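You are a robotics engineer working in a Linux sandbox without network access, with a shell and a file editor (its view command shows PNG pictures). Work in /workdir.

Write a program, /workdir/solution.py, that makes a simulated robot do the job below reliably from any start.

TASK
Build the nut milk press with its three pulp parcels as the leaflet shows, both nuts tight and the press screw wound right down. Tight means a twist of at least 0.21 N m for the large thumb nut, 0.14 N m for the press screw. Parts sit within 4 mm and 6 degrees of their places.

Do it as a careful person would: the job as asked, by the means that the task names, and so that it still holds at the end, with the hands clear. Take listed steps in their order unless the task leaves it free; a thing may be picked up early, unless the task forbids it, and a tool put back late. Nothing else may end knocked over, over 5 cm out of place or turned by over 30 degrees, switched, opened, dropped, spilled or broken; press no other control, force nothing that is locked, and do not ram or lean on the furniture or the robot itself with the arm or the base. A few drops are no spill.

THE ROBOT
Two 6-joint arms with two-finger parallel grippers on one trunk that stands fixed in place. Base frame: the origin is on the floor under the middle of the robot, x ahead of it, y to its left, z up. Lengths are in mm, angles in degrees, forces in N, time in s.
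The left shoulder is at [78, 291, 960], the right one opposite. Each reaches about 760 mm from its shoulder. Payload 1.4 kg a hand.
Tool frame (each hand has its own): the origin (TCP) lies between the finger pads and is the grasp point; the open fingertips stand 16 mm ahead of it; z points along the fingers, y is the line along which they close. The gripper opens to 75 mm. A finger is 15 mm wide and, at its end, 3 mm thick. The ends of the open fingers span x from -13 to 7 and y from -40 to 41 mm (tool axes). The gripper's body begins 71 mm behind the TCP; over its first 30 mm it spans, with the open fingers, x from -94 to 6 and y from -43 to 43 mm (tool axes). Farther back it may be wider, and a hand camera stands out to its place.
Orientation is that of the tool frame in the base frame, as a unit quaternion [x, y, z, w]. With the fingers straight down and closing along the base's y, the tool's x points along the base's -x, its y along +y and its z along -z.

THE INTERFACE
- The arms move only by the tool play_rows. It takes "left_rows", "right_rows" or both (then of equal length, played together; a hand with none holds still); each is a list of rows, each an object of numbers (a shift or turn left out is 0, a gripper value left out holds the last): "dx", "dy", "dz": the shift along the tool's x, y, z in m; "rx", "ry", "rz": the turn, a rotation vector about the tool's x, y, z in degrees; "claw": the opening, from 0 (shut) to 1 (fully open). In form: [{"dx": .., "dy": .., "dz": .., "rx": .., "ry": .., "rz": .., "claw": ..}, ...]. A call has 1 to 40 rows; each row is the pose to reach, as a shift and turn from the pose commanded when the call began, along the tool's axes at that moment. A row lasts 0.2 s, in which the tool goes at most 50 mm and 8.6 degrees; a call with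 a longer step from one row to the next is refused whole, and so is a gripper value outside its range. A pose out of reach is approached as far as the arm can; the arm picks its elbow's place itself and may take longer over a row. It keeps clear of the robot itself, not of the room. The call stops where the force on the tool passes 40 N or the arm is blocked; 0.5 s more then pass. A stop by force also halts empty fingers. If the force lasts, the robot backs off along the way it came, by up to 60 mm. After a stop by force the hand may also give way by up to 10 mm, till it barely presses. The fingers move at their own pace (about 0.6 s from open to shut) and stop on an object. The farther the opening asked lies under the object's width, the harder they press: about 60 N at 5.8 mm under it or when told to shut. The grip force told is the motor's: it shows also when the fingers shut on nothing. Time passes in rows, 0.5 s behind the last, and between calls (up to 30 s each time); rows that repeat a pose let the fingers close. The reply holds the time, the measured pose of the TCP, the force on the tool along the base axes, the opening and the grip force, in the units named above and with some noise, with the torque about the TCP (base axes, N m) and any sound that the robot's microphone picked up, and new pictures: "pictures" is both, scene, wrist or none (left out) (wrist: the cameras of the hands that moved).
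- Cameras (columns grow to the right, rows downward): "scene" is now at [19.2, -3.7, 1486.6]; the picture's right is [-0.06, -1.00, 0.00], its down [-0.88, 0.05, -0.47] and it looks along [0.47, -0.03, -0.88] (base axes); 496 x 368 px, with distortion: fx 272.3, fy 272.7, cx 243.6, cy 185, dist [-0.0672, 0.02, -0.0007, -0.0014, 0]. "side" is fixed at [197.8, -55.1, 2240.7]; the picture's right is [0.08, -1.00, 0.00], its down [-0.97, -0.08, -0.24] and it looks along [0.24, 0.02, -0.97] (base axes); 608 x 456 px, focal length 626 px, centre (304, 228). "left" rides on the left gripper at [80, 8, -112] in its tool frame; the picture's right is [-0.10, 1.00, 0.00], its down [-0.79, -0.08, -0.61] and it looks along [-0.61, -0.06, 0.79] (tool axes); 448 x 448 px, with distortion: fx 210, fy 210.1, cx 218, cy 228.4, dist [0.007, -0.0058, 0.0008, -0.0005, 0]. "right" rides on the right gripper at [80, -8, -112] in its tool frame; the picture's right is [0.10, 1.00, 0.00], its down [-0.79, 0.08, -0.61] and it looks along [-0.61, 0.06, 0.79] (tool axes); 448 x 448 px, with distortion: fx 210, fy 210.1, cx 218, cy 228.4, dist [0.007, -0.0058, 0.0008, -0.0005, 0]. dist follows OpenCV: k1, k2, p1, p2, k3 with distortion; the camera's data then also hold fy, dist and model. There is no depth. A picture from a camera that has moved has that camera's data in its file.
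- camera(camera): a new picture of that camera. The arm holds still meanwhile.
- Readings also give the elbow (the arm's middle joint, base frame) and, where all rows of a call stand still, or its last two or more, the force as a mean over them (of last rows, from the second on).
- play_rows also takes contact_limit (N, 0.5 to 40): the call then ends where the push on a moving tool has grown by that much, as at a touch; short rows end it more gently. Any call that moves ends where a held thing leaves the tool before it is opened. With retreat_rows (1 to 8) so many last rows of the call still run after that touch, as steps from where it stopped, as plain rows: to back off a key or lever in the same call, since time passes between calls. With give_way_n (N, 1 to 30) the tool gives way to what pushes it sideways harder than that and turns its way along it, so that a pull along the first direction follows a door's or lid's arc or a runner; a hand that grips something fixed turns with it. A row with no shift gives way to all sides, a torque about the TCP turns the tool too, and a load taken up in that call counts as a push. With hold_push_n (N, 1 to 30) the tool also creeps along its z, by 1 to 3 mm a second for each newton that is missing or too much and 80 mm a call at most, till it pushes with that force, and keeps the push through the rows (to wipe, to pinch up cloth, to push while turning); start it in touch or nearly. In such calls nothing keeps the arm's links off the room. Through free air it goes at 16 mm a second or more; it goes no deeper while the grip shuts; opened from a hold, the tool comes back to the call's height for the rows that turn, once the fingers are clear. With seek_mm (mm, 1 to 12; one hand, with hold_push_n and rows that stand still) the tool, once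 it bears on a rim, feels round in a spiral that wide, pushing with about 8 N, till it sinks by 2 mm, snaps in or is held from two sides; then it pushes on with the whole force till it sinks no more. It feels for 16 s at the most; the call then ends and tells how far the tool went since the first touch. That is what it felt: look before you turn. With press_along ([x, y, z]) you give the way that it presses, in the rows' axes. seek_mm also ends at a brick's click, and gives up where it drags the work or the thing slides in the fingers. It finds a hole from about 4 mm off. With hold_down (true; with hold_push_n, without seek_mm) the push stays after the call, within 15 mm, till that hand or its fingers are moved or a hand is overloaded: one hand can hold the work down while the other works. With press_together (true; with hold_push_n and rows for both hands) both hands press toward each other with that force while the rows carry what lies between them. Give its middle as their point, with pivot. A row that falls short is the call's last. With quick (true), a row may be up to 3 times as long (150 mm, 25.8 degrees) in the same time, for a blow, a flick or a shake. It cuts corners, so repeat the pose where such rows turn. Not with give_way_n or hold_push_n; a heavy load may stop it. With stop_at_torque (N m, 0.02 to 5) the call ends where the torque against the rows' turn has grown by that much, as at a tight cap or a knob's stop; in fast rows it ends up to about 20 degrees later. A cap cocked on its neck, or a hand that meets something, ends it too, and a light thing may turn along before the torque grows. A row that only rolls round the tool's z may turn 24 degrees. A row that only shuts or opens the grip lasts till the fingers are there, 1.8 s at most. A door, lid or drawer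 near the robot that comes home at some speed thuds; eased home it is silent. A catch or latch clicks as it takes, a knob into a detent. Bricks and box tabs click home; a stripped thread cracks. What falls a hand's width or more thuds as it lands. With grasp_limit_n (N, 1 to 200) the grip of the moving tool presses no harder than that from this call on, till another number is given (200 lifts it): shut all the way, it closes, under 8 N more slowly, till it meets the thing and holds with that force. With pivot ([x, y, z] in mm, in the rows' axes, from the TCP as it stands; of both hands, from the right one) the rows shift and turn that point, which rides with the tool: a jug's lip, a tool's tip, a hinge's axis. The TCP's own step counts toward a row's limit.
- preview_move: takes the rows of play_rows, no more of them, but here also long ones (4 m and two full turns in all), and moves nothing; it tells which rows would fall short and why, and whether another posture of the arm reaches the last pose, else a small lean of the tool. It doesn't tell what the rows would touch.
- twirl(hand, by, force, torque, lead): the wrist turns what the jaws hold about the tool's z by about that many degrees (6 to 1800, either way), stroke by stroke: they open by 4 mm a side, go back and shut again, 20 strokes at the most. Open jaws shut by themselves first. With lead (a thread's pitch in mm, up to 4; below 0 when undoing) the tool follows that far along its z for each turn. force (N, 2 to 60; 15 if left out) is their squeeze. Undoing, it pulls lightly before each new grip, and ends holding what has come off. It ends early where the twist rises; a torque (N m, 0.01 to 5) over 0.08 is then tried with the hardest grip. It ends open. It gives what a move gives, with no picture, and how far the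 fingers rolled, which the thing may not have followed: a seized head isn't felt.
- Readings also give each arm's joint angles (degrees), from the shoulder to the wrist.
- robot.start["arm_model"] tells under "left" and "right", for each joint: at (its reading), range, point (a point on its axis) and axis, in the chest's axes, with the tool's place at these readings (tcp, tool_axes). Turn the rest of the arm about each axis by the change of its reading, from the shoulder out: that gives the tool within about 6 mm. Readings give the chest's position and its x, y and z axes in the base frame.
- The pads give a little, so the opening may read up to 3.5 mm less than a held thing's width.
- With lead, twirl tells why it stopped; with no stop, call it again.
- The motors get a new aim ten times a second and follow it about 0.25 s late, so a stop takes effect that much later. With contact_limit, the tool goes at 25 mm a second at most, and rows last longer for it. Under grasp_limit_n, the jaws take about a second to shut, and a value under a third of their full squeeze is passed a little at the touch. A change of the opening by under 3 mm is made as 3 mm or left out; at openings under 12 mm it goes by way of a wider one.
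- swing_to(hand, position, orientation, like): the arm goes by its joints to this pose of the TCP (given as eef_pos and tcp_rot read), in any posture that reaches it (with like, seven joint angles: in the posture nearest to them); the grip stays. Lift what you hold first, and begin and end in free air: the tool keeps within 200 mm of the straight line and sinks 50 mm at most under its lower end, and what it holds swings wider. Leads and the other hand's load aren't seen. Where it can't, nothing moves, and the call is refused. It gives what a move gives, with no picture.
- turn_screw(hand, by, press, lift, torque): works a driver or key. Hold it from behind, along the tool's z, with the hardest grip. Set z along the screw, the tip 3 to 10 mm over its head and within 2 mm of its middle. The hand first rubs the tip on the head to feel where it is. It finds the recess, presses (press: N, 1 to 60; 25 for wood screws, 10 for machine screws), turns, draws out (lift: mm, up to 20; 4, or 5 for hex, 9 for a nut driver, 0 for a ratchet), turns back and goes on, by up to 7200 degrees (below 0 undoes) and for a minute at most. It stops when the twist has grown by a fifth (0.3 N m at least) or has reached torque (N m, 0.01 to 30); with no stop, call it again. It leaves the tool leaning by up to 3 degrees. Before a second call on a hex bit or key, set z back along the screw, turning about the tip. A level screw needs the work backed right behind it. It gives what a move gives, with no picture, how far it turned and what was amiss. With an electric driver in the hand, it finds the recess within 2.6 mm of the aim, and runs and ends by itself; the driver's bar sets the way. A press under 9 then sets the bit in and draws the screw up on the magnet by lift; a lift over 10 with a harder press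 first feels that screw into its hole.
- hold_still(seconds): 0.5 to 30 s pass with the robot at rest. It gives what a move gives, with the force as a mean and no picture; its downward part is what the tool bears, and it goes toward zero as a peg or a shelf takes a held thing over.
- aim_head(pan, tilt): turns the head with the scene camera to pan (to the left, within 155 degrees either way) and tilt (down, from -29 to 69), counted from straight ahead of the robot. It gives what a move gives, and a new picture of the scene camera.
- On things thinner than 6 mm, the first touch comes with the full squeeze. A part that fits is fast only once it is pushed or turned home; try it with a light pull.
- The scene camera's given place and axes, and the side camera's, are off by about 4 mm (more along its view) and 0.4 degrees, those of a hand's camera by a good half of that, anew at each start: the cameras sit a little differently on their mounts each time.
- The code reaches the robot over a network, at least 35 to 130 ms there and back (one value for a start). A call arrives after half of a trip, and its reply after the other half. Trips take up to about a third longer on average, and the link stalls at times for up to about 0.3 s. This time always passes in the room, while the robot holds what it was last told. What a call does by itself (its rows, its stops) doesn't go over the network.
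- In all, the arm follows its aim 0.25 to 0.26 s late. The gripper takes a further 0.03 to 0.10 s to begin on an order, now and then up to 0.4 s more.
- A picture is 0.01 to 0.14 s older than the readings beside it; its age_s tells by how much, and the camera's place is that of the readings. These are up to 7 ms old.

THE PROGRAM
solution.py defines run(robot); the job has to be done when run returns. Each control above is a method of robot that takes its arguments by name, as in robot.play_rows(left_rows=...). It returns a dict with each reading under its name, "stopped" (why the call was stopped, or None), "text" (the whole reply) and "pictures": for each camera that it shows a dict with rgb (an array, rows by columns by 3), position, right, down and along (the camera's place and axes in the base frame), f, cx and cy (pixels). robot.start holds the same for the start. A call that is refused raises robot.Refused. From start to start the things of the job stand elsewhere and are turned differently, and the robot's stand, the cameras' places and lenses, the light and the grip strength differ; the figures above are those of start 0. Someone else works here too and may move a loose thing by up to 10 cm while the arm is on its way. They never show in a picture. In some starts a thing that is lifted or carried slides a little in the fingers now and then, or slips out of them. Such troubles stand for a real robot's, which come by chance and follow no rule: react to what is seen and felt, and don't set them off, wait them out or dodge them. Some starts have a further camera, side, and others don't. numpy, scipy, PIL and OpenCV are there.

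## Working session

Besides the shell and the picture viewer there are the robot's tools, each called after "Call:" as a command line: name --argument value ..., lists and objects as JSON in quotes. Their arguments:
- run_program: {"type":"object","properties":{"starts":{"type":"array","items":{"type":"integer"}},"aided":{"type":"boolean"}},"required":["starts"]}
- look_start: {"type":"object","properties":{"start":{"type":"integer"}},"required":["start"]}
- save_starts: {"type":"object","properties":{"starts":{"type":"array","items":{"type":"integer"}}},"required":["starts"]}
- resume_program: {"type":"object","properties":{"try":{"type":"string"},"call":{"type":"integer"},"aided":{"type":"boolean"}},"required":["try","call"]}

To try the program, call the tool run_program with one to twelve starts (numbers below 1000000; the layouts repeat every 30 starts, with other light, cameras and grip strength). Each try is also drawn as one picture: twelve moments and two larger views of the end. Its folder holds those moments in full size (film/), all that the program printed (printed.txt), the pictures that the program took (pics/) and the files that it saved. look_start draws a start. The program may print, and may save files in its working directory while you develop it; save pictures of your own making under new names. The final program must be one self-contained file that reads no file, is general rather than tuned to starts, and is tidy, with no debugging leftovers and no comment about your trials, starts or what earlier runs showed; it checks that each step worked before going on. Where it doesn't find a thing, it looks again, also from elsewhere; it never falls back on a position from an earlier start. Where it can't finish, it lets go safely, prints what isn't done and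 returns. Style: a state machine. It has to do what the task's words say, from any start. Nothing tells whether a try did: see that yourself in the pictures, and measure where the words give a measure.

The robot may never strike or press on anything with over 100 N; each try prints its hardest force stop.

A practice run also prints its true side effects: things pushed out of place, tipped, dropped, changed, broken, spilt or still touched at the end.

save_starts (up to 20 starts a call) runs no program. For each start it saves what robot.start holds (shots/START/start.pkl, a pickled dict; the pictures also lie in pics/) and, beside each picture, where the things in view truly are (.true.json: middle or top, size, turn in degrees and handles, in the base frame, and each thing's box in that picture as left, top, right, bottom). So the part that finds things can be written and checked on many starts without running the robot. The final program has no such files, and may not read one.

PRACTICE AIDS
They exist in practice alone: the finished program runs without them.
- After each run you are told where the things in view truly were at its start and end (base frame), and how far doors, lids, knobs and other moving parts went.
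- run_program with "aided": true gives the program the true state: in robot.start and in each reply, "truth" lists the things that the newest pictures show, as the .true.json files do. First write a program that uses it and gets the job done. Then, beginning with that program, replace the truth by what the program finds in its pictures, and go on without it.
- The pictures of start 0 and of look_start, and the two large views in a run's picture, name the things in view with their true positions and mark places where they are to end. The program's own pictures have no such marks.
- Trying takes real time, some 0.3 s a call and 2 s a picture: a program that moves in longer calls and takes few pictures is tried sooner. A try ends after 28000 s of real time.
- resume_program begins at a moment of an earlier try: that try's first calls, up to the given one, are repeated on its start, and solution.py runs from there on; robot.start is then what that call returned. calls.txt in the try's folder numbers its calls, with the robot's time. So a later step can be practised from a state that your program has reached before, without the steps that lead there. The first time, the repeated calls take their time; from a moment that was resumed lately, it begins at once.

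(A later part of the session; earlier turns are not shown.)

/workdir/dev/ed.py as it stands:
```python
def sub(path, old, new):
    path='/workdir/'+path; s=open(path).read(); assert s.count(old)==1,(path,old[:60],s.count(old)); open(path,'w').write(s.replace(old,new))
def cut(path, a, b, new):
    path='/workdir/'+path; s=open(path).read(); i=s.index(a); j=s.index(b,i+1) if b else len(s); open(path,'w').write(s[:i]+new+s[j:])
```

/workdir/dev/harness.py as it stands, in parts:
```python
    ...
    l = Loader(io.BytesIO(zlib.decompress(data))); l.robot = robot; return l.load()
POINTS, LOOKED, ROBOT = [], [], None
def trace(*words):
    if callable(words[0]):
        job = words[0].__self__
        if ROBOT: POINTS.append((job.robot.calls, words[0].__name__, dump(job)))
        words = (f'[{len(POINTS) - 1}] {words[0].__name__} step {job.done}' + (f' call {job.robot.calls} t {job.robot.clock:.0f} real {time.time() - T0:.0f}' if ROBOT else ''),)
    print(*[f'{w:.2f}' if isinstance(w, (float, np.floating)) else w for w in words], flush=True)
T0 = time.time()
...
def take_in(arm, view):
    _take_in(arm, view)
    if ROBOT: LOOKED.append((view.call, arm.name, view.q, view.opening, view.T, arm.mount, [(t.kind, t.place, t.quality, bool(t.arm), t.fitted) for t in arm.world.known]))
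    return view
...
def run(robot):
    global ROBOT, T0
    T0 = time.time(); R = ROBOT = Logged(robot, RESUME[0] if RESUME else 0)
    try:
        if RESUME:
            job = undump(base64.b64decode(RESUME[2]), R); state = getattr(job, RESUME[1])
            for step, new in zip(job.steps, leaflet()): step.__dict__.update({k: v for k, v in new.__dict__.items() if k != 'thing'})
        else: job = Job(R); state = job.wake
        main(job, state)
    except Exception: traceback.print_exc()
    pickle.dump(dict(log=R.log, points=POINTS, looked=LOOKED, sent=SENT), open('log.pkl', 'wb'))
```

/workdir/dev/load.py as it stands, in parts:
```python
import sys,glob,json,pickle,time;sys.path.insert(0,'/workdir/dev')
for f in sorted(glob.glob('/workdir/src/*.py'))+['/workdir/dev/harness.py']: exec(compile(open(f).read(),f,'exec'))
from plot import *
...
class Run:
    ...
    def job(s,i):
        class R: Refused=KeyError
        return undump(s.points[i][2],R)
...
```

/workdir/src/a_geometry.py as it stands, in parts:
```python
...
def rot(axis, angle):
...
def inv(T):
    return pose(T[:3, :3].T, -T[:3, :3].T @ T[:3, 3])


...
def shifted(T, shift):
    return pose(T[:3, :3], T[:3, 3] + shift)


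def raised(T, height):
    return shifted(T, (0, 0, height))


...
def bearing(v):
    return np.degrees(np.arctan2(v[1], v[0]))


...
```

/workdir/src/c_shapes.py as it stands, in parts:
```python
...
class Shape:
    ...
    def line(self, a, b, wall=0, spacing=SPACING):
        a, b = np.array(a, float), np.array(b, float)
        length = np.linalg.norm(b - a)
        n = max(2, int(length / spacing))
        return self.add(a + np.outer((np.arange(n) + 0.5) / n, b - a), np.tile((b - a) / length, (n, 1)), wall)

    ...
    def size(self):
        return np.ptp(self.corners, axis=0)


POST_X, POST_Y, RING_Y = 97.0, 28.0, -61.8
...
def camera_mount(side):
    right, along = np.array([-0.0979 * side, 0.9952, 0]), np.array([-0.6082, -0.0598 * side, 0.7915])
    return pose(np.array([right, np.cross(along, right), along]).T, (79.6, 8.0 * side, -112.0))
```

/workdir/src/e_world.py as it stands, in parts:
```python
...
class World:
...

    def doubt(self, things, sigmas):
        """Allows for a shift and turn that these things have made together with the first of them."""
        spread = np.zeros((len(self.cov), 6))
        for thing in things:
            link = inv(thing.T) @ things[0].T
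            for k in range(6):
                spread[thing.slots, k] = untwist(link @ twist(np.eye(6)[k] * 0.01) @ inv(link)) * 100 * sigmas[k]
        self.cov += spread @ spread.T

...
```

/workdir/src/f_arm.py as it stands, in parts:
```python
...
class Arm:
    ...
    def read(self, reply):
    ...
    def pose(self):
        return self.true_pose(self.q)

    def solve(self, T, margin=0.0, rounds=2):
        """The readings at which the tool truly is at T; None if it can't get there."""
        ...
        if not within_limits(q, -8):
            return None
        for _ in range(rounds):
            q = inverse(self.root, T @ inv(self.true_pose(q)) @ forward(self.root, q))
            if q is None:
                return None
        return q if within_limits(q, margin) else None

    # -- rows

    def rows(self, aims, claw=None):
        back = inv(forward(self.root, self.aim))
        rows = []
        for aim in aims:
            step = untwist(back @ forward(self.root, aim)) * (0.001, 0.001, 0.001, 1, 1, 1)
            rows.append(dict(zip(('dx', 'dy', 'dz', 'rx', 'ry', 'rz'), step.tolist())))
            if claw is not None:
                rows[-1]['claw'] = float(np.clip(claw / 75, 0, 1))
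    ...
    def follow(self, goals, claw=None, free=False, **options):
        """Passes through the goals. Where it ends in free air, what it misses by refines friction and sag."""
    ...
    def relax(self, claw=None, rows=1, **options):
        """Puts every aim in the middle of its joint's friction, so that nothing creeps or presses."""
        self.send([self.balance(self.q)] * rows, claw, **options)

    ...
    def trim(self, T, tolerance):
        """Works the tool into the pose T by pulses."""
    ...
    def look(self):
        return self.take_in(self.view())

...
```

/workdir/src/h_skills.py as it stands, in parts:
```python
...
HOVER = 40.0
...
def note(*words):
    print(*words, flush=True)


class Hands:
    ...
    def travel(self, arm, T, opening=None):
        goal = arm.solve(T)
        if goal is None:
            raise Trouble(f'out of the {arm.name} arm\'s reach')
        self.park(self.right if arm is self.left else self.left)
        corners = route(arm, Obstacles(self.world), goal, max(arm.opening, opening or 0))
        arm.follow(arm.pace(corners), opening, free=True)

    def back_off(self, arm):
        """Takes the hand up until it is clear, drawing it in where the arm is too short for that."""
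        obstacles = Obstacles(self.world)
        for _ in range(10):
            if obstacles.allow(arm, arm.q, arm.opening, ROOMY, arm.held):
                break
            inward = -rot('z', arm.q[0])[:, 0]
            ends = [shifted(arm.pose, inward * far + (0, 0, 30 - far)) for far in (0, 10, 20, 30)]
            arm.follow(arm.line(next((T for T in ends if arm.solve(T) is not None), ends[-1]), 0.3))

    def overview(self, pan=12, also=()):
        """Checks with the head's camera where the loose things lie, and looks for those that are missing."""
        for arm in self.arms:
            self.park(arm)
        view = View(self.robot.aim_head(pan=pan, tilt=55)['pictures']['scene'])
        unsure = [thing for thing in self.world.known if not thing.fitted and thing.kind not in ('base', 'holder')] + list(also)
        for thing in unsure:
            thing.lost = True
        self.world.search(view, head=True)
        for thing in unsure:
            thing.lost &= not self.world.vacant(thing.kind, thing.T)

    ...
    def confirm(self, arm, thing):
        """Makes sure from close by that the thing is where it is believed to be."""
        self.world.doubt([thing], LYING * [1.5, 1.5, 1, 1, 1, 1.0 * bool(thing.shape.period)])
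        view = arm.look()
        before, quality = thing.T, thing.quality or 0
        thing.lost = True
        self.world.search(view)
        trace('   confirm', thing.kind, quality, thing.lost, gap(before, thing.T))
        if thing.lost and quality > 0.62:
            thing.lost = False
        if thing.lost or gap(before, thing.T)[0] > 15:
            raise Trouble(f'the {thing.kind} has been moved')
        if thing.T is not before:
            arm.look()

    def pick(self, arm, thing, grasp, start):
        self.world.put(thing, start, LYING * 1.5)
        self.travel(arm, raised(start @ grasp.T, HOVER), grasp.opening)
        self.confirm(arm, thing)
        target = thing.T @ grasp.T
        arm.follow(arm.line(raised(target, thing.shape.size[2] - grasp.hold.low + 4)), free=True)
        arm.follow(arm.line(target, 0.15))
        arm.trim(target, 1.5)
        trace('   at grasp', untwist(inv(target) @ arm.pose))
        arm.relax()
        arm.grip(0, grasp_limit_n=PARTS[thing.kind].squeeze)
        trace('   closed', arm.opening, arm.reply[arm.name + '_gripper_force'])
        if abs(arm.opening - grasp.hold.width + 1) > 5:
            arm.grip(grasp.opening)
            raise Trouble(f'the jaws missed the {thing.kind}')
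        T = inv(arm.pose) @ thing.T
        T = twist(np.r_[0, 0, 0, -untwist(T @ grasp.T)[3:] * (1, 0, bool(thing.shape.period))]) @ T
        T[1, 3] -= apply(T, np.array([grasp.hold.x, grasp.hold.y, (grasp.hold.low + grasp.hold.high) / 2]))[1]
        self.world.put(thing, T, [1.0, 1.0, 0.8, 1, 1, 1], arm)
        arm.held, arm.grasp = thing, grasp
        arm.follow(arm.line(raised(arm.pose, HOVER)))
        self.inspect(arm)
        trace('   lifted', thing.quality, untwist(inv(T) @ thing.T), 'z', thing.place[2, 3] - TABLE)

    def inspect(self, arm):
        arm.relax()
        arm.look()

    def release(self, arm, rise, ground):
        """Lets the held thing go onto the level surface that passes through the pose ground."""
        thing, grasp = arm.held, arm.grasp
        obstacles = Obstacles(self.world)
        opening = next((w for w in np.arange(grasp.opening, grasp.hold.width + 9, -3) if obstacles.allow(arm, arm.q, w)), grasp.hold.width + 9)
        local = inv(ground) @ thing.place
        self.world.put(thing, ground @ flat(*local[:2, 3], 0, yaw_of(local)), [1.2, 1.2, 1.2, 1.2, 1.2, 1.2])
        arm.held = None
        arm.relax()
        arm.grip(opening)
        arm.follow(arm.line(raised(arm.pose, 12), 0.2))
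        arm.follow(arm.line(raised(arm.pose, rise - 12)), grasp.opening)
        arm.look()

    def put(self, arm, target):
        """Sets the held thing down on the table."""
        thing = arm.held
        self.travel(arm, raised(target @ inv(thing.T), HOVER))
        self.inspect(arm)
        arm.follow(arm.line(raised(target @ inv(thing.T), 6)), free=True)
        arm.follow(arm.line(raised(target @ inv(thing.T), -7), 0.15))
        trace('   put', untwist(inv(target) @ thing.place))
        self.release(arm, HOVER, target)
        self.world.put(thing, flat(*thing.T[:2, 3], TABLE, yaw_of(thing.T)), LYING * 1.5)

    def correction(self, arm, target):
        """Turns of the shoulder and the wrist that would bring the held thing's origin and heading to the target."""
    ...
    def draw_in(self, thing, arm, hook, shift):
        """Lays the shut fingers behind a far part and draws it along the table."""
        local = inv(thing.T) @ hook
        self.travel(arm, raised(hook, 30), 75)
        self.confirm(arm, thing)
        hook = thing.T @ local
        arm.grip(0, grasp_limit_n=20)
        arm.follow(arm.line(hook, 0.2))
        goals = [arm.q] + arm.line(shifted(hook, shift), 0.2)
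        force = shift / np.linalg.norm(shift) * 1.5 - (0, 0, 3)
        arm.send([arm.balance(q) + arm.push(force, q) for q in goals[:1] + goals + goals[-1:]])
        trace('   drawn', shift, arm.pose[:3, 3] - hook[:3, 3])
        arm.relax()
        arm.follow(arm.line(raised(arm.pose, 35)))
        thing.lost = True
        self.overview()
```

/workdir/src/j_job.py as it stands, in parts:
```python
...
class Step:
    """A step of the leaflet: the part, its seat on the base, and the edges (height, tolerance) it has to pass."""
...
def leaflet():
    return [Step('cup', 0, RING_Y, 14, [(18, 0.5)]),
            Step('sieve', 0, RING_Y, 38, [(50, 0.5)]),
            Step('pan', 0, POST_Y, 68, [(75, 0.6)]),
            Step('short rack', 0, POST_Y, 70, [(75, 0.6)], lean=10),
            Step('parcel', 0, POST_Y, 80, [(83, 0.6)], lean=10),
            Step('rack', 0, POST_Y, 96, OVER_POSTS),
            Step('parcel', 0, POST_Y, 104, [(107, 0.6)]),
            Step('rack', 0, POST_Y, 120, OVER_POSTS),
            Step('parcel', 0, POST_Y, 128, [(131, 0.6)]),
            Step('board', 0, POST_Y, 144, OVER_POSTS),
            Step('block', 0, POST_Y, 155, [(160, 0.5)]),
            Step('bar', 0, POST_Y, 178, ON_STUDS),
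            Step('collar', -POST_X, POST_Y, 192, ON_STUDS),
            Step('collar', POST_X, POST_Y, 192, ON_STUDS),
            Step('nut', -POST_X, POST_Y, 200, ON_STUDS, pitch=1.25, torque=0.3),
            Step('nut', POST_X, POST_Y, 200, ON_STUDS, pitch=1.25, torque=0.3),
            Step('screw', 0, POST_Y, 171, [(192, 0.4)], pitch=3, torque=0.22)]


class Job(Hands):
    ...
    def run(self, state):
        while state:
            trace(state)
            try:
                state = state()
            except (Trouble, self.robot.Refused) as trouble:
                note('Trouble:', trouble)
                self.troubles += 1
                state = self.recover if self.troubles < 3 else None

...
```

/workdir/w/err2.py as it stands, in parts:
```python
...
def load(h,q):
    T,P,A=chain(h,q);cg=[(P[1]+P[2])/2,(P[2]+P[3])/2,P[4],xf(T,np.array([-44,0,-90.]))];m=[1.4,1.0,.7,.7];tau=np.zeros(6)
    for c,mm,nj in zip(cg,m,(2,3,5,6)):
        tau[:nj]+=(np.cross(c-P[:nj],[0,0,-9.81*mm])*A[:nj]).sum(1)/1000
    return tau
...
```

View /workdir/w/a.png

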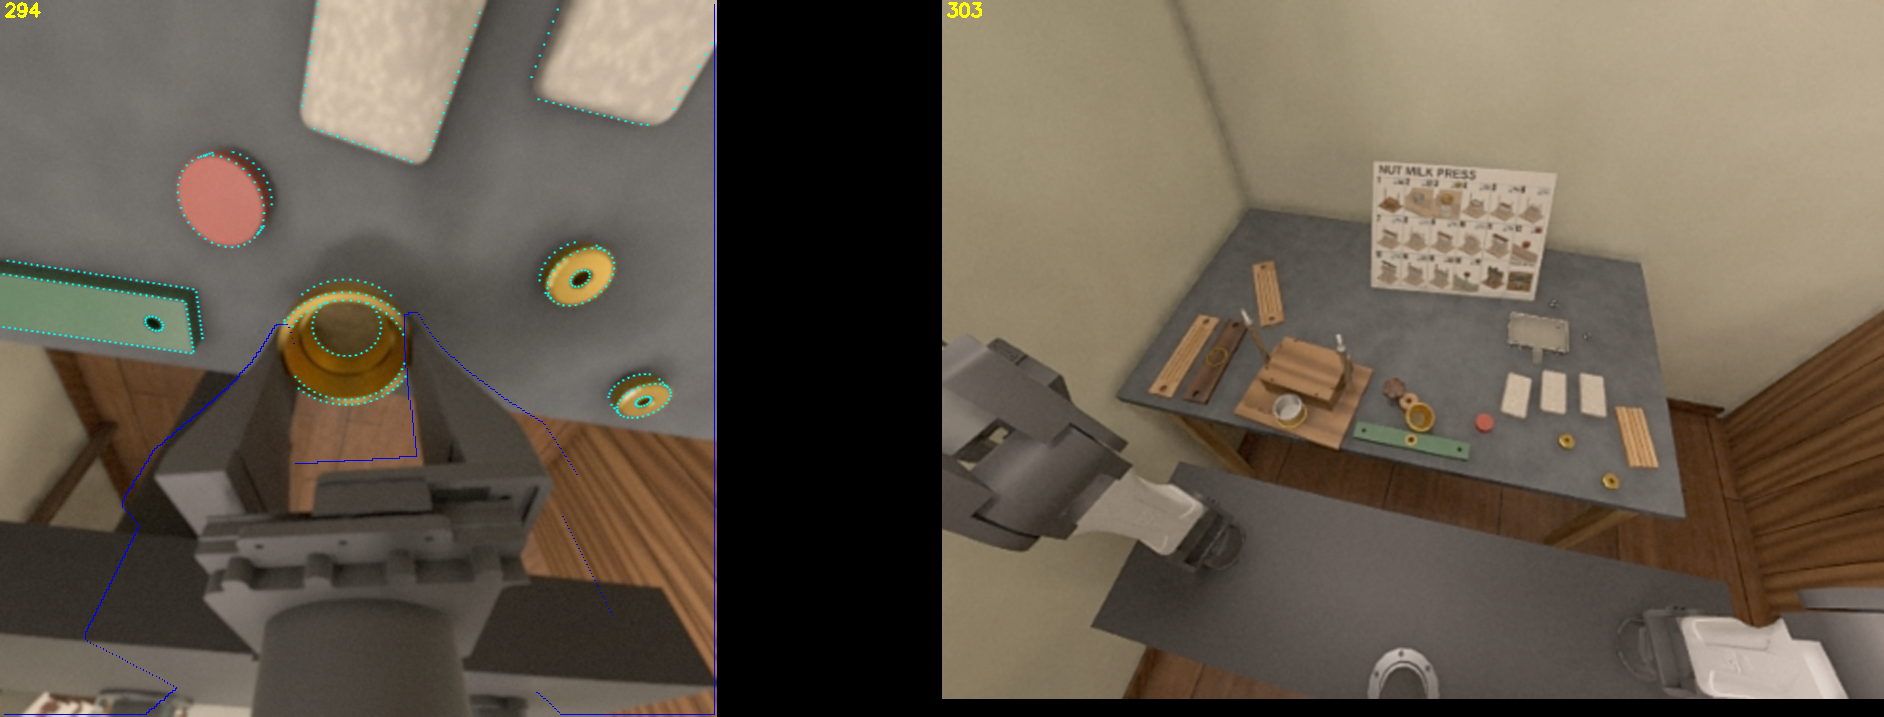

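```bash
cd /workdir; cat > w/e.py <<'E'
exec(open('/workdir/dev/ed.py').read())
sub('src/c_shapes.py',"""    right, along = np.array([-0.0979 * side, 0.9952, 0]), np.array([-0.6082, -0.0598 * side, 0.7915])
    return pose(np.array([right, np.cross(along, right), along]).T, (79.6, 8.0 * side, -112.0))""",
"""    return pose(rot('z', 90 + 5.62 * side) @ rot('x', -37.67), (79.6, 8.0 * side, -112.0))""")
sub('src/h_skills.py',"if thing.lost and quality > 0.62:","if thing.lost and quality > 0.66:")
sub('src/h_skills.py',"""        arm.follow(arm.line(raised(target, thing.shape.size[2] - grasp.hold.low + 4)), free=True)
""","""        above = raised(target, grasp.hold.high - grasp.hold.low + 6)
        arm.follow(arm.line(above), free=True)
        arm.trim(above, 2.5)
""")
sub('src/h_skills.py',"""        arm.relax()
        arm.look()

    def release""","""        \"\"\"Sees how the held thing lies in the fingers; it may have slid there.\"\"\"
        thing = arm.held
        arm.relax()
        view = arm.view()
        for slide in (0.5, 3, 7):
            self.world.doubt([thing], np.array([1, 0.2, 1, 0.3, 1.2, 0.3]) * slide, np.eye(4))
            arm.take_in(view)
            if (thing.quality or 0) > 0.66:
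                break
            trace('     poor', thing.quality)

    def release""")
sub('src/e_world.py','''    def doubt(self, things, sigmas):
        """Allows for a shift and turn that these things have made together with the first of them."""''','''    def doubt(self, things, sigmas, frame=None):
        """Allows for a shift and turn that these things have made together, in this frame or in that of the first."""''')
sub('src/e_world.py',"link = inv(thing.T) @ things[0].T","link = inv(thing.T) @ (things[0].T if frame is None else frame)")
sub('src/h_skills.py',"""        thing = arm.held
        self.travel(arm, raised(target @ inv(thing.T), HOVER))
        self.inspect(arm)
        arm.follow(arm.line(raised(target @ inv(thing.T), 6)), free=True)
        arm.follow(arm.line(raised(target @ inv(thing.T), -7), 0.15))
""","""        thing = arm.held

        def over(height):
            return arm.reachable(raised(target @ inv(thing.T), height))

        self.travel(arm, over(HOVER))
        self.inspect(arm)
        arm.follow(arm.line(over(6)), free=True)
        arm.follow(arm.line(over(-6), 0.15))
""")
sub('src/f_arm.py',"    # -- rows\n","""    def reachable(self, T):
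        \"\"\"The pose T, drawn in a little if it lies just beyond the arm's reach.\"\"\"
        inward = -rot('z', bearing(T[:3, 3] - self.root))[:, 0]
        return next((U for U in (shifted(T, inward * far) for far in range(0, 21, 4)) if self.solve(U) is not None), T)

    # -- rows
""")
cut('src/h_skills.py',"            inward = -rot('z', arm.q[0])","    def overview","            arm.follow(arm.line(arm.reachable(raised(arm.pose, 24)), 0.3))\n\n")
sub('src/h_skills.py',"arm.follow(arm.line(raised(arm.pose, HOVER)))","arm.follow(arm.line(arm.reachable(raised(arm.pose, HOVER))))")
sub('src/h_skills.py',"arm.follow(arm.line(raised(arm.pose, 12), 0.2))\n        arm.follow(arm.line(raised(arm.pose, rise - 12)), grasp.opening)","arm.follow(arm.line(arm.reachable(raised(arm.pose, 12)), 0.2))\n        arm.follow(arm.line(arm.reachable(raised(arm.pose, rise - 12))), grasp.opening)")
sub('src/h_skills.py',"arm.follow(arm.line(raised(arm.pose, 35)))","arm.follow(arm.line(arm.reachable(raised(arm.pose, 35))))")
sub('src/j_job.py',"Step('screw', 0, POST_Y, 171, [(192, 0.4)]","Step('screw', 0, POST_Y, 171, [(192, 0.4)]")
# quieter output: details go to a file
sub('dev/harness.py',"    print(*[f'{w:.2f}' if isinstance(w, (float, np.floating)) else w for w in words], flush=True)","    print(*[f'{w:.2f}' if isinstance(w, (float, np.floating)) else w for w in words], flush=True, file=OUT)")
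sub('dev/harness.py',"POINTS, LOOKED, ROBOT = [], [], None","POINTS, LOOKED, ROBOT, OUT = [], [], None, sys.stdout\ndef note(*words):\n    print(f'<{ROBOT.calls}>' if ROBOT else '', *words, flush=True)\n    if OUT is not sys.stdout: print(*words, file=OUT)")
sub('dev/harness.py',"    global ROBOT, T0\n","    global ROBOT, T0, OUT\n    OUT = open('trace.txt', 'w')\n")
sub('dev/harness.py',"    except Exception: traceback.print_exc()\n","    except Exception: traceback.print_exc(limit=-2)\n    print('END', job.done); OUT.close()\n")
sub('src/j_job.py',"self.troubles < 3","self.troubles < 4")
E
python w/e.py; python - <<'E'
exec(open('/workdir/dev/load.py').read())
print(camera_mount(1)[:3,:3].T.round(4).tolist())
E
python dev/mk.py
```

```text
[[-0.0979, 0.9952, 0.0], [-0.7877, -0.0775, -0.6111], [-0.6082, -0.0598, 0.7915]]
```

Call:
run_program --starts '[2,46,63,40]'

```text
start 2: the program ran to its end; ended at 165 s after 98 calls; force stops 0; side effects: none; picture: runs/017_start2/film.png
truly, at the start (base frame, mm): press base middle [437.0, 300.0, 846.0], turned -99.0 degrees; catch cup middle [256.0, 125.0, 758.0], turned 0.0 degrees; brass sieve middle [227.0, 7.0, 752.0], turned -123.0 degrees; drip pan middle [538.0, 78.0, 748.0], turned -90.0 degrees; short drain rack middle [706.0, 18.0, 745.0], turned 17.0 degrees; pulp parcel middle [362.0, 115.0, 748.0], turned 13.0 degrees; long press rack middle [381.0, 622.0, 744.0], turned 93.0 degrees; pulp parcel middle [385.0, 32.0, 748.0], turned 2.0 degrees; long press rack middle [463.0, 566.0, 744.0], turned -89.0 degrees; pulp parcel middle [326.0, -162.0, 748.0], turned -92.0 degrees; pressing board middle [566.0, 580.0, 748.0], turned 86.0 degrees; red thrust block middle [192.0,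 518.0, 748.0], turned -39.0 degrees; green cross bar middle [281.0, 640.0, 747.0], turned 95.0 degrees; steel collar middle [455.0, -86.0, 744.0], turned 77.0 degrees; steel collar middle [394.0, -63.0, 744.0], turned 132.0 degrees; large thumb nut middle [299.0, -14.0, 747.0], turned -95.0 degrees
truly, at the end (base frame, mm): press base middle [437.0, 300.0, 846.0], turned -99.0 degrees; catch cup middle [216.0, -158.0, 758.0], turned -15.0 degrees; brass sieve middle [227.0, 7.0, 752.0], turned -123.0 degrees; drip pan middle [538.0, 78.0, 748.0], turned -90.0 degrees; short drain rack middle [706.0, 18.0, 745.0], turned 17.0 degrees; pulp parcel middle [452.0, -12.0, 748.0], turned -31.0 degrees; long press rack middle [381.0, 622.0, 744.0], turned 93.0 degrees; pulp parcel middle [261.0, 431.0, 748.0], turned 0.0 degrees; long press rack middle [463.0, 566.0, 744.0], turned -89.0 degrees; pulp parcel middle [326.0, -162.0, 748.0], turned -92.0 degrees; pressing board middle [566.0, 580.0, 748.0], turned 86.0 degrees; red thrust block middle [192.0, 518.0, 748.0], turned -39.0 degrees; green cross bar middle [281.0, 640.0, 747.0], turned 95.0 degrees; steel collar middle [394.0, -63.0, 744.0], turned 132.0 degrees; large thumb nut middle [299.0, -14.0, 747.0], turned -95.0 degrees; large thumb nut middle [254.0, -98.0, 747.0], turned 39.0 degrees
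Traceback (most recent call last):
  File "solution.py", line 1956, in draw_nearer
    if any(options(arm, obstacles, GRASPS[thing.kind], turns(thing.kind, thing.T), HOVER, most=1) for arm in self.arms):
       ~~~^^^^^^^^^^^^^^^^^^^^^^^^^^^^^^^^^^^^^^^^^^^^^^^^^^^^^^^^^^^^^^^^^^^^^^^^^^^^^^^^^^^^^^^^^^^^^^^^^^^^^^^^^^^^^
  File "solution.py", line 1956, in <genexpr>
    if any(options(arm, obstacles, GRASPS[thing.kind], turns(thing.kind, thing.T), HOVER, most=1) for arm in self.arms):
                                   ~~~~~~^^^^^^^^^^^^
KeyError: 'holder'
END 0

start 46: the program ran to its end; ended at 1250 s after 887 calls; force stops 0; side effects: press pan is still touched; picture: runs/017_start46/film.png
truly, at the start (base frame, mm): press base middle [502.0, 147.0, 846.0], turned -81.0 degrees; catch cup middle [225.0, 426.0, 758.0], turned 33.0 degrees; brass sieve middle [239.0, 100.0, 752.0], turned 106.0 degrees; drip pan middle [540.0, -84.0, 748.0], turned 5.0 degrees; short drain rack middle [664.0, -196.0, 745.0], turned 86.0 degrees; pulp parcel middle [314.0, -22.0, 748.0], turned 26.0 degrees; long press rack middle [382.0, 410.0, 744.0], turned -92.0 degrees; pulp parcel middle [391.0, -167.0, 748.0], turned 0.0 degrees; long press rack middle [487.0, 445.0, 744.0], turned 102.0 degrees; pulp parcel middle [332.0, -296.0, 748.0], turned -10.0 degrees; pressing board middle [599.0, 514.0, 748.0], turned -98.0 degrees; red thrust block middle [233.0, 221.0, 748.0], turned -31.0 degrees; green cross bar middle [298.0, 429.0, 747.0], turned -90.0 degrees; steel collar middle [335.0, 99.0, 744.0], turned -69.0 degrees; steel collar middle [234.0, -208.0, 744.0], turned -158.0 degrees; large thumb nut middle [261.0, -108.0, 747.0], turned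 -108.0 degrees
truly, at the end (base frame, mm): press base middle [335.0, 375.0, 846.0], turned -70.0 degrees; catch cup middle [276.0, 354.0, 772.0], turned -8.0 degrees; brass sieve middle [275.0, 353.0, 790.0], turned 171.0 degrees; drip pan middle [342.0, 377.0, 822.0], turned -70.0 degrees; short drain rack middle [664.0, -196.0, 745.0], turned 86.0 degrees; pulp parcel middle [314.0, -22.0, 748.0], turned 26.0 degrees; long press rack middle [427.0, 541.0, 744.0], turned 159.0 degrees; pulp parcel middle [391.0, -167.0, 748.0], turned 0.0 degrees; long press rack middle [228.0, 626.0, 744.0], turned 90.0 degrees; pulp parcel middle [332.0, -296.0, 748.0], turned -10.0 degrees; pressing board middle [599.0, 514.0, 748.0], turned -98.0 degrees; red thrust block middle [233.0, 221.0, 748.0], turned -31.0 degrees; green cross bar middle [398.0, 655.0, 747.0], turned 164.0 degrees; steel collar middle [335.0, 99.0, 744.0], turned -69.0 degrees; steel collar middle [234.0, -208.0, 744.0], turned -158.0 degrees; large thumb nut middle [261.0, -108.0, 747.0], turned -108.0 degrees
<291> Trouble: the cup does not go in
<508> Trouble: the pan does not go in
<630> Trouble: the pan does not go in
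<760> Trouble: the pan does not go in
<887> Trouble: the pan does not go in
END 2

start 63: the program ran to its end; ended at 1325 s after 892 calls; force stops 0; side effects: none; picture: runs/017_start63/film.png
truly, at the start (base frame, mm): press base middle [581.0, 43.0, 846.0], turned -92.0 degrees; catch cup middle [394.0, 10.0, 758.0], turned 37.0 degrees; brass sieve middle [359.0, -137.0, 752.0], turned 86.0 degrees; drip pan middle [638.0, -172.0, 748.0], turned -90.0 degrees; short drain rack middle [432.0, -381.0, 745.0], turned 9.0 degrees; pulp parcel middle [475.0, -132.0, 748.0], turned -6.0 degrees; long press rack middle [474.0, 328.0, 744.0], turned -88.0 degrees; pulp parcel middle [501.0, -211.0, 748.0], turned -1.0 degrees; long press rack middle [561.0, 323.0, 744.0], turned 91.0 degrees; pulp parcel middle [511.0, -295.0, 748.0], turned 1.0 degrees; pressing board middle [661.0, 310.0, 748.0], turned -87.0 degrees; red thrust block middle [337.0, 260.0, 748.0], turned 13.0 degrees; green cross bar middle [398.0, 325.0, 747.0], turned -90.0 degrees; steel collar middle [678.0, -295.0, 744.0], turned -18.0 degrees; steel collar middle [767.0, -211.0, 744.0], turned -88.0 degrees; large thumb nut middle [391.0, -238.0, 747.0], turned -85.0 degrees
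truly, at the end (base frame, mm): press base middle [400.0, 304.0, 846.0], turned -93.0 degrees; catch cup middle [338.0, 307.0, 772.0], turned 103.0 degrees; brass sieve middle [337.0, 307.0, 790.0], turned 141.0 degrees; drip pan middle [409.0, 303.0, 816.0], turned -92.0 degrees; short drain rack middle [427.0, 304.0, 817.0], turned 88.0 degrees; pulp parcel middle [425.0, 301.0, 830.0], turned 88.0 degrees; long press rack middle [428.0, 304.0, 866.0], turned -93.0 degrees; pulp parcel middle [428.0, 300.0, 854.0], turned 87.0 degrees; long press rack middle [428.0, 304.0, 842.0], turned 87.0 degrees; pulp parcel middle [428.0, 302.0, 878.0], turned 87.0 degrees; pressing board middle [427.0, 304.0, 894.0], turned -93.0 degrees; red thrust block middle [382.0, -58.0, 748.0], turned -62.0 degrees; green cross bar middle [329.0, 61.0, 747.0], turned 90.0 degrees; steel collar middle [678.0, -295.0, 744.0], turned -18.0 degrees; steel collar middle [767.0, -211.0, 744.0], turned -88.0 degrees; large thumb nut middle [391.0, -238.0, 747.0], turned -85.0 degrees
<39> Trouble: the jaws missed the board
<122> Trouble: the bar has been moved
<349> Trouble: the cup does not go in
<876> Trouble: no grasp for setting the block in
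<882> Trouble: no grasp for setting the block in
<887> Trouble: no grasp for setting the block in
<892> Trouble: no grasp for setting the block in
END 10

start 40: the program ran to its end; ended at 1205 s after 792 calls; force stops 0; side effects: none; picture: runs/017_start40/film.png
truly, at the start (base frame, mm): press base middle [556.0, 159.0, 846.0], turned 177.0 degrees; catch cup middle [329.0, 276.0, 758.0], turned -160.0 degrees; brass sieve middle [303.0, -302.0, 752.0], turned 57.0 degrees; drip pan middle [603.0, -38.0, 748.0], turned -10.0 degrees; short drain rack middle [674.0, -253.0, 745.0], turned -159.0 degrees; pulp parcel middle [384.0, -23.0, 748.0], turned 10.0 degrees; long press rack middle [430.0, 425.0, 744.0], turned -88.0 degrees; pulp parcel middle [426.0, -124.0, 748.0], turned -3.0 degrees; long press rack middle [521.0, 427.0, 744.0], turned -90.0 degrees; pulp parcel middle [441.0, -200.0, 748.0], turned 2.0 degrees; pressing board middle [647.0, 464.0, 748.0], turned -118.0 degrees; red thrust block middle [289.0, 19.0, 748.0], turned -60.0 degrees; green cross bar middle [334.0, 489.0, 747.0], turned -102.0 degrees; steel collar middle [292.0, 108.0, 744.0], turned -47.0 degrees; steel collar middle [346.0, 72.0, 744.0], turned -177.0 degrees; large thumb nut middle [337.0, -102.0, 747.0], turned -69.0 degrees
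truly, at the end (base frame, mm): press base middle [394.0, 357.0, 846.0], turned 106.0 degrees; catch cup middle [450.0, 374.0, 775.0], turned -148.0 degrees; brass sieve middle [452.0, 374.0, 793.0], turned 45.0 degrees; drip pan middle [385.0, 355.0, 816.0], turned 107.0 degrees; short drain rack middle [367.0, 350.0, 817.0], turned -73.0 degrees; pulp parcel middle [367.0, 348.0, 830.0], turned 106.0 degrees; long press rack middle [369.0, 350.0, 866.0], turned 106.0 degrees; pulp parcel middle [367.0, 354.0, 854.0], turned -74.0 degrees; long press rack middle [369.0, 350.0, 842.0], turned 106.0 degrees; pulp parcel middle [368.0, 351.0, 878.0], turned -74.0 degrees; pressing board middle [367.0, 350.0, 894.0], turned 106.0 degrees; red thrust block middle [289.0, 19.0, 748.0], turned -60.0 degrees; green cross bar middle [386.0, 716.0, 747.0], turned -31.0 degrees; steel collar middle [292.0, 108.0, 744.0], turned -47.0 degrees; steel collar middle [346.0, 72.0, 744.0], turned -177.0 degrees; large thumb nut middle [337.0, -102.0, 747.0], turned -69.0 degrees
<32> Trouble: the rack has been moved
<309> Trouble: the left arm was stopped: stopped in row 6 (left hand): the held thing left the tool; the commanded pose is now the measured one
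<338> Trouble: the left arm was stopped: stopped in row 6 (left hand): the held thing left the tool; the commanded pose is now the measured one
<358> Trouble: the left arm does not reach along a line
<776> Trouble: no grasp for setting the block in
<782> Trouble: no grasp for setting the block in
<787> Trouble: no grasp for setting the block in
<792> Trouble: no grasp for setting the block in
END 10
```

```bash
cd /workdir && wc -l src/*.py && ls dev runs | head -80
```

```text
    99 src/a_geometry.py
    64 src/b_kinematics.py
   212 src/c_shapes.py
   150 src/d_view.py
   140 src/d_wfind.py
   196 src/e_world.py
   251 src/f_arm.py
   234 src/g_plan.py
   263 src/h_skills.py
   237 src/i_haul.py
   219 src/j_job.py
  2065 total
dev:
ba.py
cal.py
ed.py
fing.py
harness.py
load.py
mk.py
mk.sh
plot.py
servo0.py
sim.py
sims.sh
t_back.py
t_back2.py
t_col.py
t_collect.py
t_det.py
t_ekf.py
t_fric.py
t_phys.py
t_survey.py
t_walk.py
t_x.py

runs:
003_start2
004_start0
005_start32
005_start62
006_start62
007_start0
007_start1
008_start0
009_start1
010_start62
011_start62
012_start33
012_start35
012_start38
012_start39
012_start40
012_start45
012_start46
012_start47
012_start48
012_start50
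012_start55
012_start57
013_start2
013_start38
013_start39
014_start2
014_start39
014_start46
015_start2
015_start33
015_start39
015_start46
016_start2
016_start39
016_start46
017_start2
017_start40
017_start46
017_start63
```

```bash
cd /workdir && cat src/h_skills.py
```

```text
# ------------------------------------------------------------------ looking, picking and placing

HOVER = 40.0
SURVEY = [(230, -8, 985, 0, 0), (440, -30, 1030, 22, 0), (260, -40, 985, 0, 20),
          (440, 0, 1030, 22, -15), (230, 35, 985, 0, -20), (440, 32, 1030, 22, 15)]


def note(*words):
    print(*words, flush=True)


class Hands:
    """What the two arms can do with the things in the world."""

    def __init__(self, robot):
        self.robot, self.world = robot, World()
        self.left, self.right = self.arms = [Arm(robot, self.world, name) for name in ('left', 'right')]
        self.left.both = self.right.both = self.arms
        self.drag = 10.0               # the force that it takes to slide the base

    def park(self, arm):
        rest = inverse(arm.root, arm.station(230, 75, 1030, 10))
        if np.abs(arm.q - rest).max() > 6:
            arm.follow(arm.pace(route(arm, Obstacles(self.world), rest, 75)), 75, free=True)

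    def travel(self, arm, T, opening=None):
        goal = arm.solve(T)
        if goal is None:
            raise Trouble(f'out of the {arm.name} arm\'s reach')
        self.park(self.right if arm is self.left else self.left)
        corners = route(arm, Obstacles(self.world), goal, max(arm.opening, opening or 0))
        arm.follow(arm.pace(corners), opening, free=True)

    def back_off(self, arm):
        """Takes the hand up until it is clear, drawing it in where the arm is too short for that."""
        obstacles = Obstacles(self.world)
        for _ in range(10):
            if obstacles.allow(arm, arm.q, arm.opening, ROOMY, arm.held):
                break
            arm.follow(arm.line(arm.reachable(raised(arm.pose, 24)), 0.3))

    def overview(self, pan=12, also=()):
        """Checks with the head's camera where the loose things lie, and looks for those that are missing."""
        for arm in self.arms:
            self.park(arm)
        view = View(self.robot.aim_head(pan=pan, tilt=55)['pictures']['scene'])
        unsure = [thing for thing in self.world.known if not thing.fitted and thing.kind not in ('base', 'holder')] + list(also)
        for thing in unsure:
            thing.lost = True
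        self.world.search(view, head=True)
        for thing in unsure:
            thing.lost &= not self.world.vacant(thing.kind, thing.T)

    def scan(self, arm, turn=0):
        """Looks over the arm's side of the table; this also calibrates the arm."""
        views = []
        for reach, heading, height, tilt, roll in SURVEY:
            self.travel(arm, arm.station(reach, heading + turn, height, tilt, roll), 75)
            views.append(arm.view())
        if not arm.calibrated:
            arm.find_mount(views)
        for view in views:
            self.world.search(arm.take_in(view))

    def confirm(self, arm, thing):
        """Makes sure from close by that the thing is where it is believed to be."""
        self.world.doubt([thing], LYING * [1.5, 1.5, 1, 1, 1, 1.0 * bool(thing.shape.period)])
        view = arm.look()
        before, quality = thing.T, thing.quality or 0
        thing.lost = True
        self.world.search(view)
        trace('   confirm', thing.kind, quality, thing.lost, gap(before, thing.T))
        if thing.lost and quality > 0.66:
            thing.lost = False
        if thing.lost or gap(before, thing.T)[0] > 15:
            raise Trouble(f'the {thing.kind} has been moved')
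        if thing.T is not before:
            arm.look()

    def pick(self, arm, thing, grasp, start):
        self.world.put(thing, start, LYING * 1.5)
        self.travel(arm, raised(start @ grasp.T, HOVER), grasp.opening)
        self.confirm(arm, thing)
        target = thing.T @ grasp.T
        above = raised(target, grasp.hold.high - grasp.hold.low + 6)
        arm.follow(arm.line(above), free=True)
        arm.trim(above, 2.5)
        arm.follow(arm.line(target, 0.15))
        arm.trim(target, 1.5)
        trace('   at grasp', untwist(inv(target) @ arm.pose))
        arm.relax()
        arm.grip(0, grasp_limit_n=PARTS[thing.kind].squeeze)
        trace('   closed', arm.opening, arm.reply[arm.name + '_gripper_force'])
        if abs(arm.opening - grasp.hold.width + 1) > 5:
            arm.grip(grasp.opening)
            raise Trouble(f'the jaws missed the {thing.kind}')
        T = inv(arm.pose) @ thing.T
        T = twist(np.r_[0, 0, 0, -untwist(T @ grasp.T)[3:] * (1, 0, bool(thing.shape.period))]) @ T
        T[1, 3] -= apply(T, np.array([grasp.hold.x, grasp.hold.y, (grasp.hold.low + grasp.hold.high) / 2]))[1]
        self.world.put(thing, T, [1.0, 1.0, 0.8, 1, 1, 1], arm)
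        arm.held, arm.grasp = thing, grasp
        arm.follow(arm.line(arm.reachable(raised(arm.pose, HOVER))))
        self.inspect(arm)
        trace('   lifted', thing.quality, untwist(inv(T) @ thing.T), 'z', thing.place[2, 3] - TABLE)

    def inspect(self, arm):
        """Sees how the held thing lies in the fingers; it may have slid there."""
        thing = arm.held
        arm.relax()
        view = arm.view()
        for slide in (0.5, 3, 7):
            self.world.doubt([thing], np.array([1, 0.2, 1, 0.3, 1.2, 0.3]) * slide, np.eye(4))
            arm.take_in(view)
            if (thing.quality or 0) > 0.66:
                break
            trace('     poor', thing.quality)

    def release(self, arm, rise, ground):
        """Lets the held thing go onto the level surface that passes through the pose ground."""
        thing, grasp = arm.held, arm.grasp
        obstacles = Obstacles(self.world)
        opening = next((w for w in np.arange(grasp.opening, grasp.hold.width + 9, -3) if obstacles.allow(arm, arm.q, w)), grasp.hold.width + 9)
        local = inv(ground) @ thing.place
        self.world.put(thing, ground @ flat(*local[:2, 3], 0, yaw_of(local)), [1.2, 1.2, 1.2, 1.2, 1.2, 1.2])
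        arm.held = None
        arm.relax()
        arm.grip(opening)
        arm.follow(arm.line(arm.reachable(raised(arm.pose, 12)), 0.2))
        arm.follow(arm.line(arm.reachable(raised(arm.pose, rise - 12))), grasp.opening)
        arm.look()

    def put(self, arm, target):
        """Sets the held thing down on the table."""
        thing = arm.held

        def over(height):
            return arm.reachable(raised(target @ inv(thing.T), height))

        self.travel(arm, over(HOVER))
        self.inspect(arm)
        arm.follow(arm.line(over(6)), free=True)
        arm.follow(arm.line(over(-6), 0.15))
        trace('   put', untwist(inv(target) @ thing.place))
        self.release(arm, HOVER, target)
        self.world.put(thing, flat(*thing.T[:2, 3], TABLE, yaw_of(thing.T)), LYING * 1.5)

    def correction(self, arm, target):
        """Turns of the shoulder and the wrist that would bring the held thing's origin and heading to the target."""
        place = arm.held.place
        _, points, axes = chain(arm.root, arm.q)
        J = np.vstack([np.radians(np.cross(axes, place[:3, 3] - points)).T, axes[:, 2]])
        miss = np.r_[target[:3, 3] - place[:3, 3], wrap(yaw_of(target) - yaw_of(place))]
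        joints = [1, 3, 4, 5] if arm.held.shape.period else [1, 3, 4]
        change = np.zeros(6)
        change[joints] = np.linalg.solve(J[:len(joints), joints], miss[:len(joints)])
        wrist = J[:, 3:] @ change[3:]
        return change, np.hypot(*wrist[:2]) + abs(np.radians(wrist[3])) * arm.held.shape.size[0] / 2 * (len(joints) - 3)

    def align(self, arm, target, tolerance):
        """Trims the wrist until lowering the shoulder alone would land the held thing on the target."""
        misses = []
        for _ in range(8):
            change, miss = self.correction(arm, target)
            misses.append(miss)
            if miss < tolerance:
                break
            arm.pulse(change * (0, 0, 0, 1, 1, 1))
        trace('     align', np.array(misses))

    def standing_proud(self, thing, seat):
        """How high the highest point of the thing's underside is over its seat."""
        return apply(inv(seat) @ thing.place, thing.shape.corners * (1, 1, 0))[:, 2].max()

    def thread(self, arm, seat, lip, tolerance):
        """Lowers the held thing past an edge that is lip above its seat; seat() gives the seat's newest pose."""
        thing, sink = arm.held, min(lip, 8)
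        for attempt in range(8):
            arm.follow(arm.line(raised(seat() @ inv(thing.T), lip + 5), 0.25), free=True)
            for _ in range(2):
                self.inspect(arm)
                trace('   hover', thing.quality, self.world.base.quality, untwist(inv(seat()) @ thing.place))
                self.align(arm, raised(seat(), lip), tolerance)
            change = self.correction(arm, raised(seat(), lip - sink - 3))[0] * (0, 1, 0, 0, 0, 0)
            arm.follow([arm.q + change * share for share in (0.1, 0.25, 0.45, 0.7, 1)])
            trace('   lowered', untwist(inv(seat()) @ thing.place), 'lip', lip, 'proud', self.standing_proud(thing, seat()))
            if thing.place[2, 3] - seat()[2, 3] < lip - min(lip / 2, 3.5):
                return
        raise Trouble(f'the {thing.kind} does not go in')

    def pull(self, steps, tolerated):
        """Takes the base by a post and draws it on, planning anew as it goes, for as long as that post serves."""
        arm, base, post = self.left, self.world.base, steps[0][0]
        height, tilt = choose_post_grip(self.world, arm, post, first_leg(steps))

        def grip():
            return post_grip(arm, post_at(base.T, post), height, tilt)

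        def standoff(T):
            back = -rot('z', bearing(T[:3, 3] - arm.root))[:, 0]
            poses = [shifted(T, back * far + (0, 0, up)) for far, up in ((50, 10), (25, 60), (0, 115))]
            return next((U for U in poses if arm.solve(U, 1) is not None), poses[-1])

        self.travel(arm, standoff(grip()), 56)
        self.world.doubt(self.world.press, LYING * [2, 2, 1, 1, 1, 1])
        arm.look()
        if (base.quality or 0) < 0.4:
            raise Trouble('the base is not where it was')
        arm.follow(arm.line(shifted(grip(), grip()[:3, 2] * (4, 4, 0)), 0.3), free=True)
        arm.relax()
        arm.grip(0, grasp_limit_n=45)
        trace('   post', post, height, tilt, base.quality, arm.opening)
        for _ in range(20 * (8 < arm.opening < 18)):
            shifts = [post_at(T, post) - post_at(base.T, post) for T in first_leg(steps)]
            if not self.tug(post, [shift for shift in shifts if abs(shift) < 56][-1:] or shifts[:1], height, tilt):
                break
            site = Site(self.world, arm)
            steps = site.clear_part(site.plan(post), tolerated)
            if not steps or steps[0][0] != post:
                break
        arm.grip(56)
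        arm.follow(arm.line(standoff(arm.pose)))
        self.overview(also=[] if (base.quality or 0) > 0.5 else [base])

    def tug(self, post, shifts, height, tilt):
        """Draws the held post a short way, leaning into the base's friction; tells whether the grip is still good."""
        arm, base, shift = self.left, self.world.base, shifts[0]
        start, way = planar(arm.pose)[0], shift / abs(shift)
        goals = [arm.solve(post_grip(arm, start + shift * share, height, tilt)) for share in (0, 0.1, 0.3, 0.5, 0.7, 0.9, 1, 1)]
        if any(q is None for q in goals) or not Obstacles(self.world, self.world.press).allow(arm, goals[-1], 14):
            return False
        force = np.array([way.real, way.imag, 0]) * self.drag
        arm.send([aim + arm.push(force, q) for aim, q in zip(arm.lead(goals)[0], goals)])
        tipped = arm.pose[2, 3] - TABLE - height
        arm.relax(rows=2)
        arm.relax()
        before = post_at(base.T, post)
        guess = dragged(base.T, POSTS[post], planar(arm.pose)[0] - start)[-1]
        self.world.move(base, guess, 5)
        arm.look()
        moved, slip = (post_at(base.T, post) - before) / way, post_at(base.T, post) - planar(arm.pose)[0]
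        trace('     tug', self.drag, np.round(shift), np.round(moved), 'up', tipped, 'slip', np.round(slip), base.quality, untwist(inv(guess) @ base.T)[[0, 1, 5]], base.T[:2, 3], yaw_of(base.T))
        self.drag = np.clip(self.drag + np.clip(0.12 * (abs(shift) - moved.real), -3, 3), 2, 16)
        outward = (slip * np.exp(-1j * np.radians(bearing(arm.pose[:2, 2])))).real
        return tipped < 12 and outward < 7 and abs(slip) < 16 and (base.quality or 0) > 0.4

    def draw_in(self, thing, arm, hook, shift):
        """Lays the shut fingers behind a far part and draws it along the table."""
        local = inv(thing.T) @ hook
        self.travel(arm, raised(hook, 30), 75)
        self.confirm(arm, thing)
        hook = thing.T @ local
        arm.grip(0, grasp_limit_n=20)
        arm.follow(arm.line(hook, 0.2))
        goals = [arm.q] + arm.line(shifted(hook, shift), 0.2)
        force = shift / np.linalg.norm(shift) * 1.5 - (0, 0, 3)
        arm.send([arm.balance(q) + arm.push(force, q) for q in goals[:1] + goals + goals[-1:]])
        trace('   drawn', shift, arm.pose[:3, 3] - hook[:3, 3])
        arm.relax()
        arm.follow(arm.line(arm.reachable(raised(arm.pose, 35))))
        thing.lost = True
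        self.overview()
```

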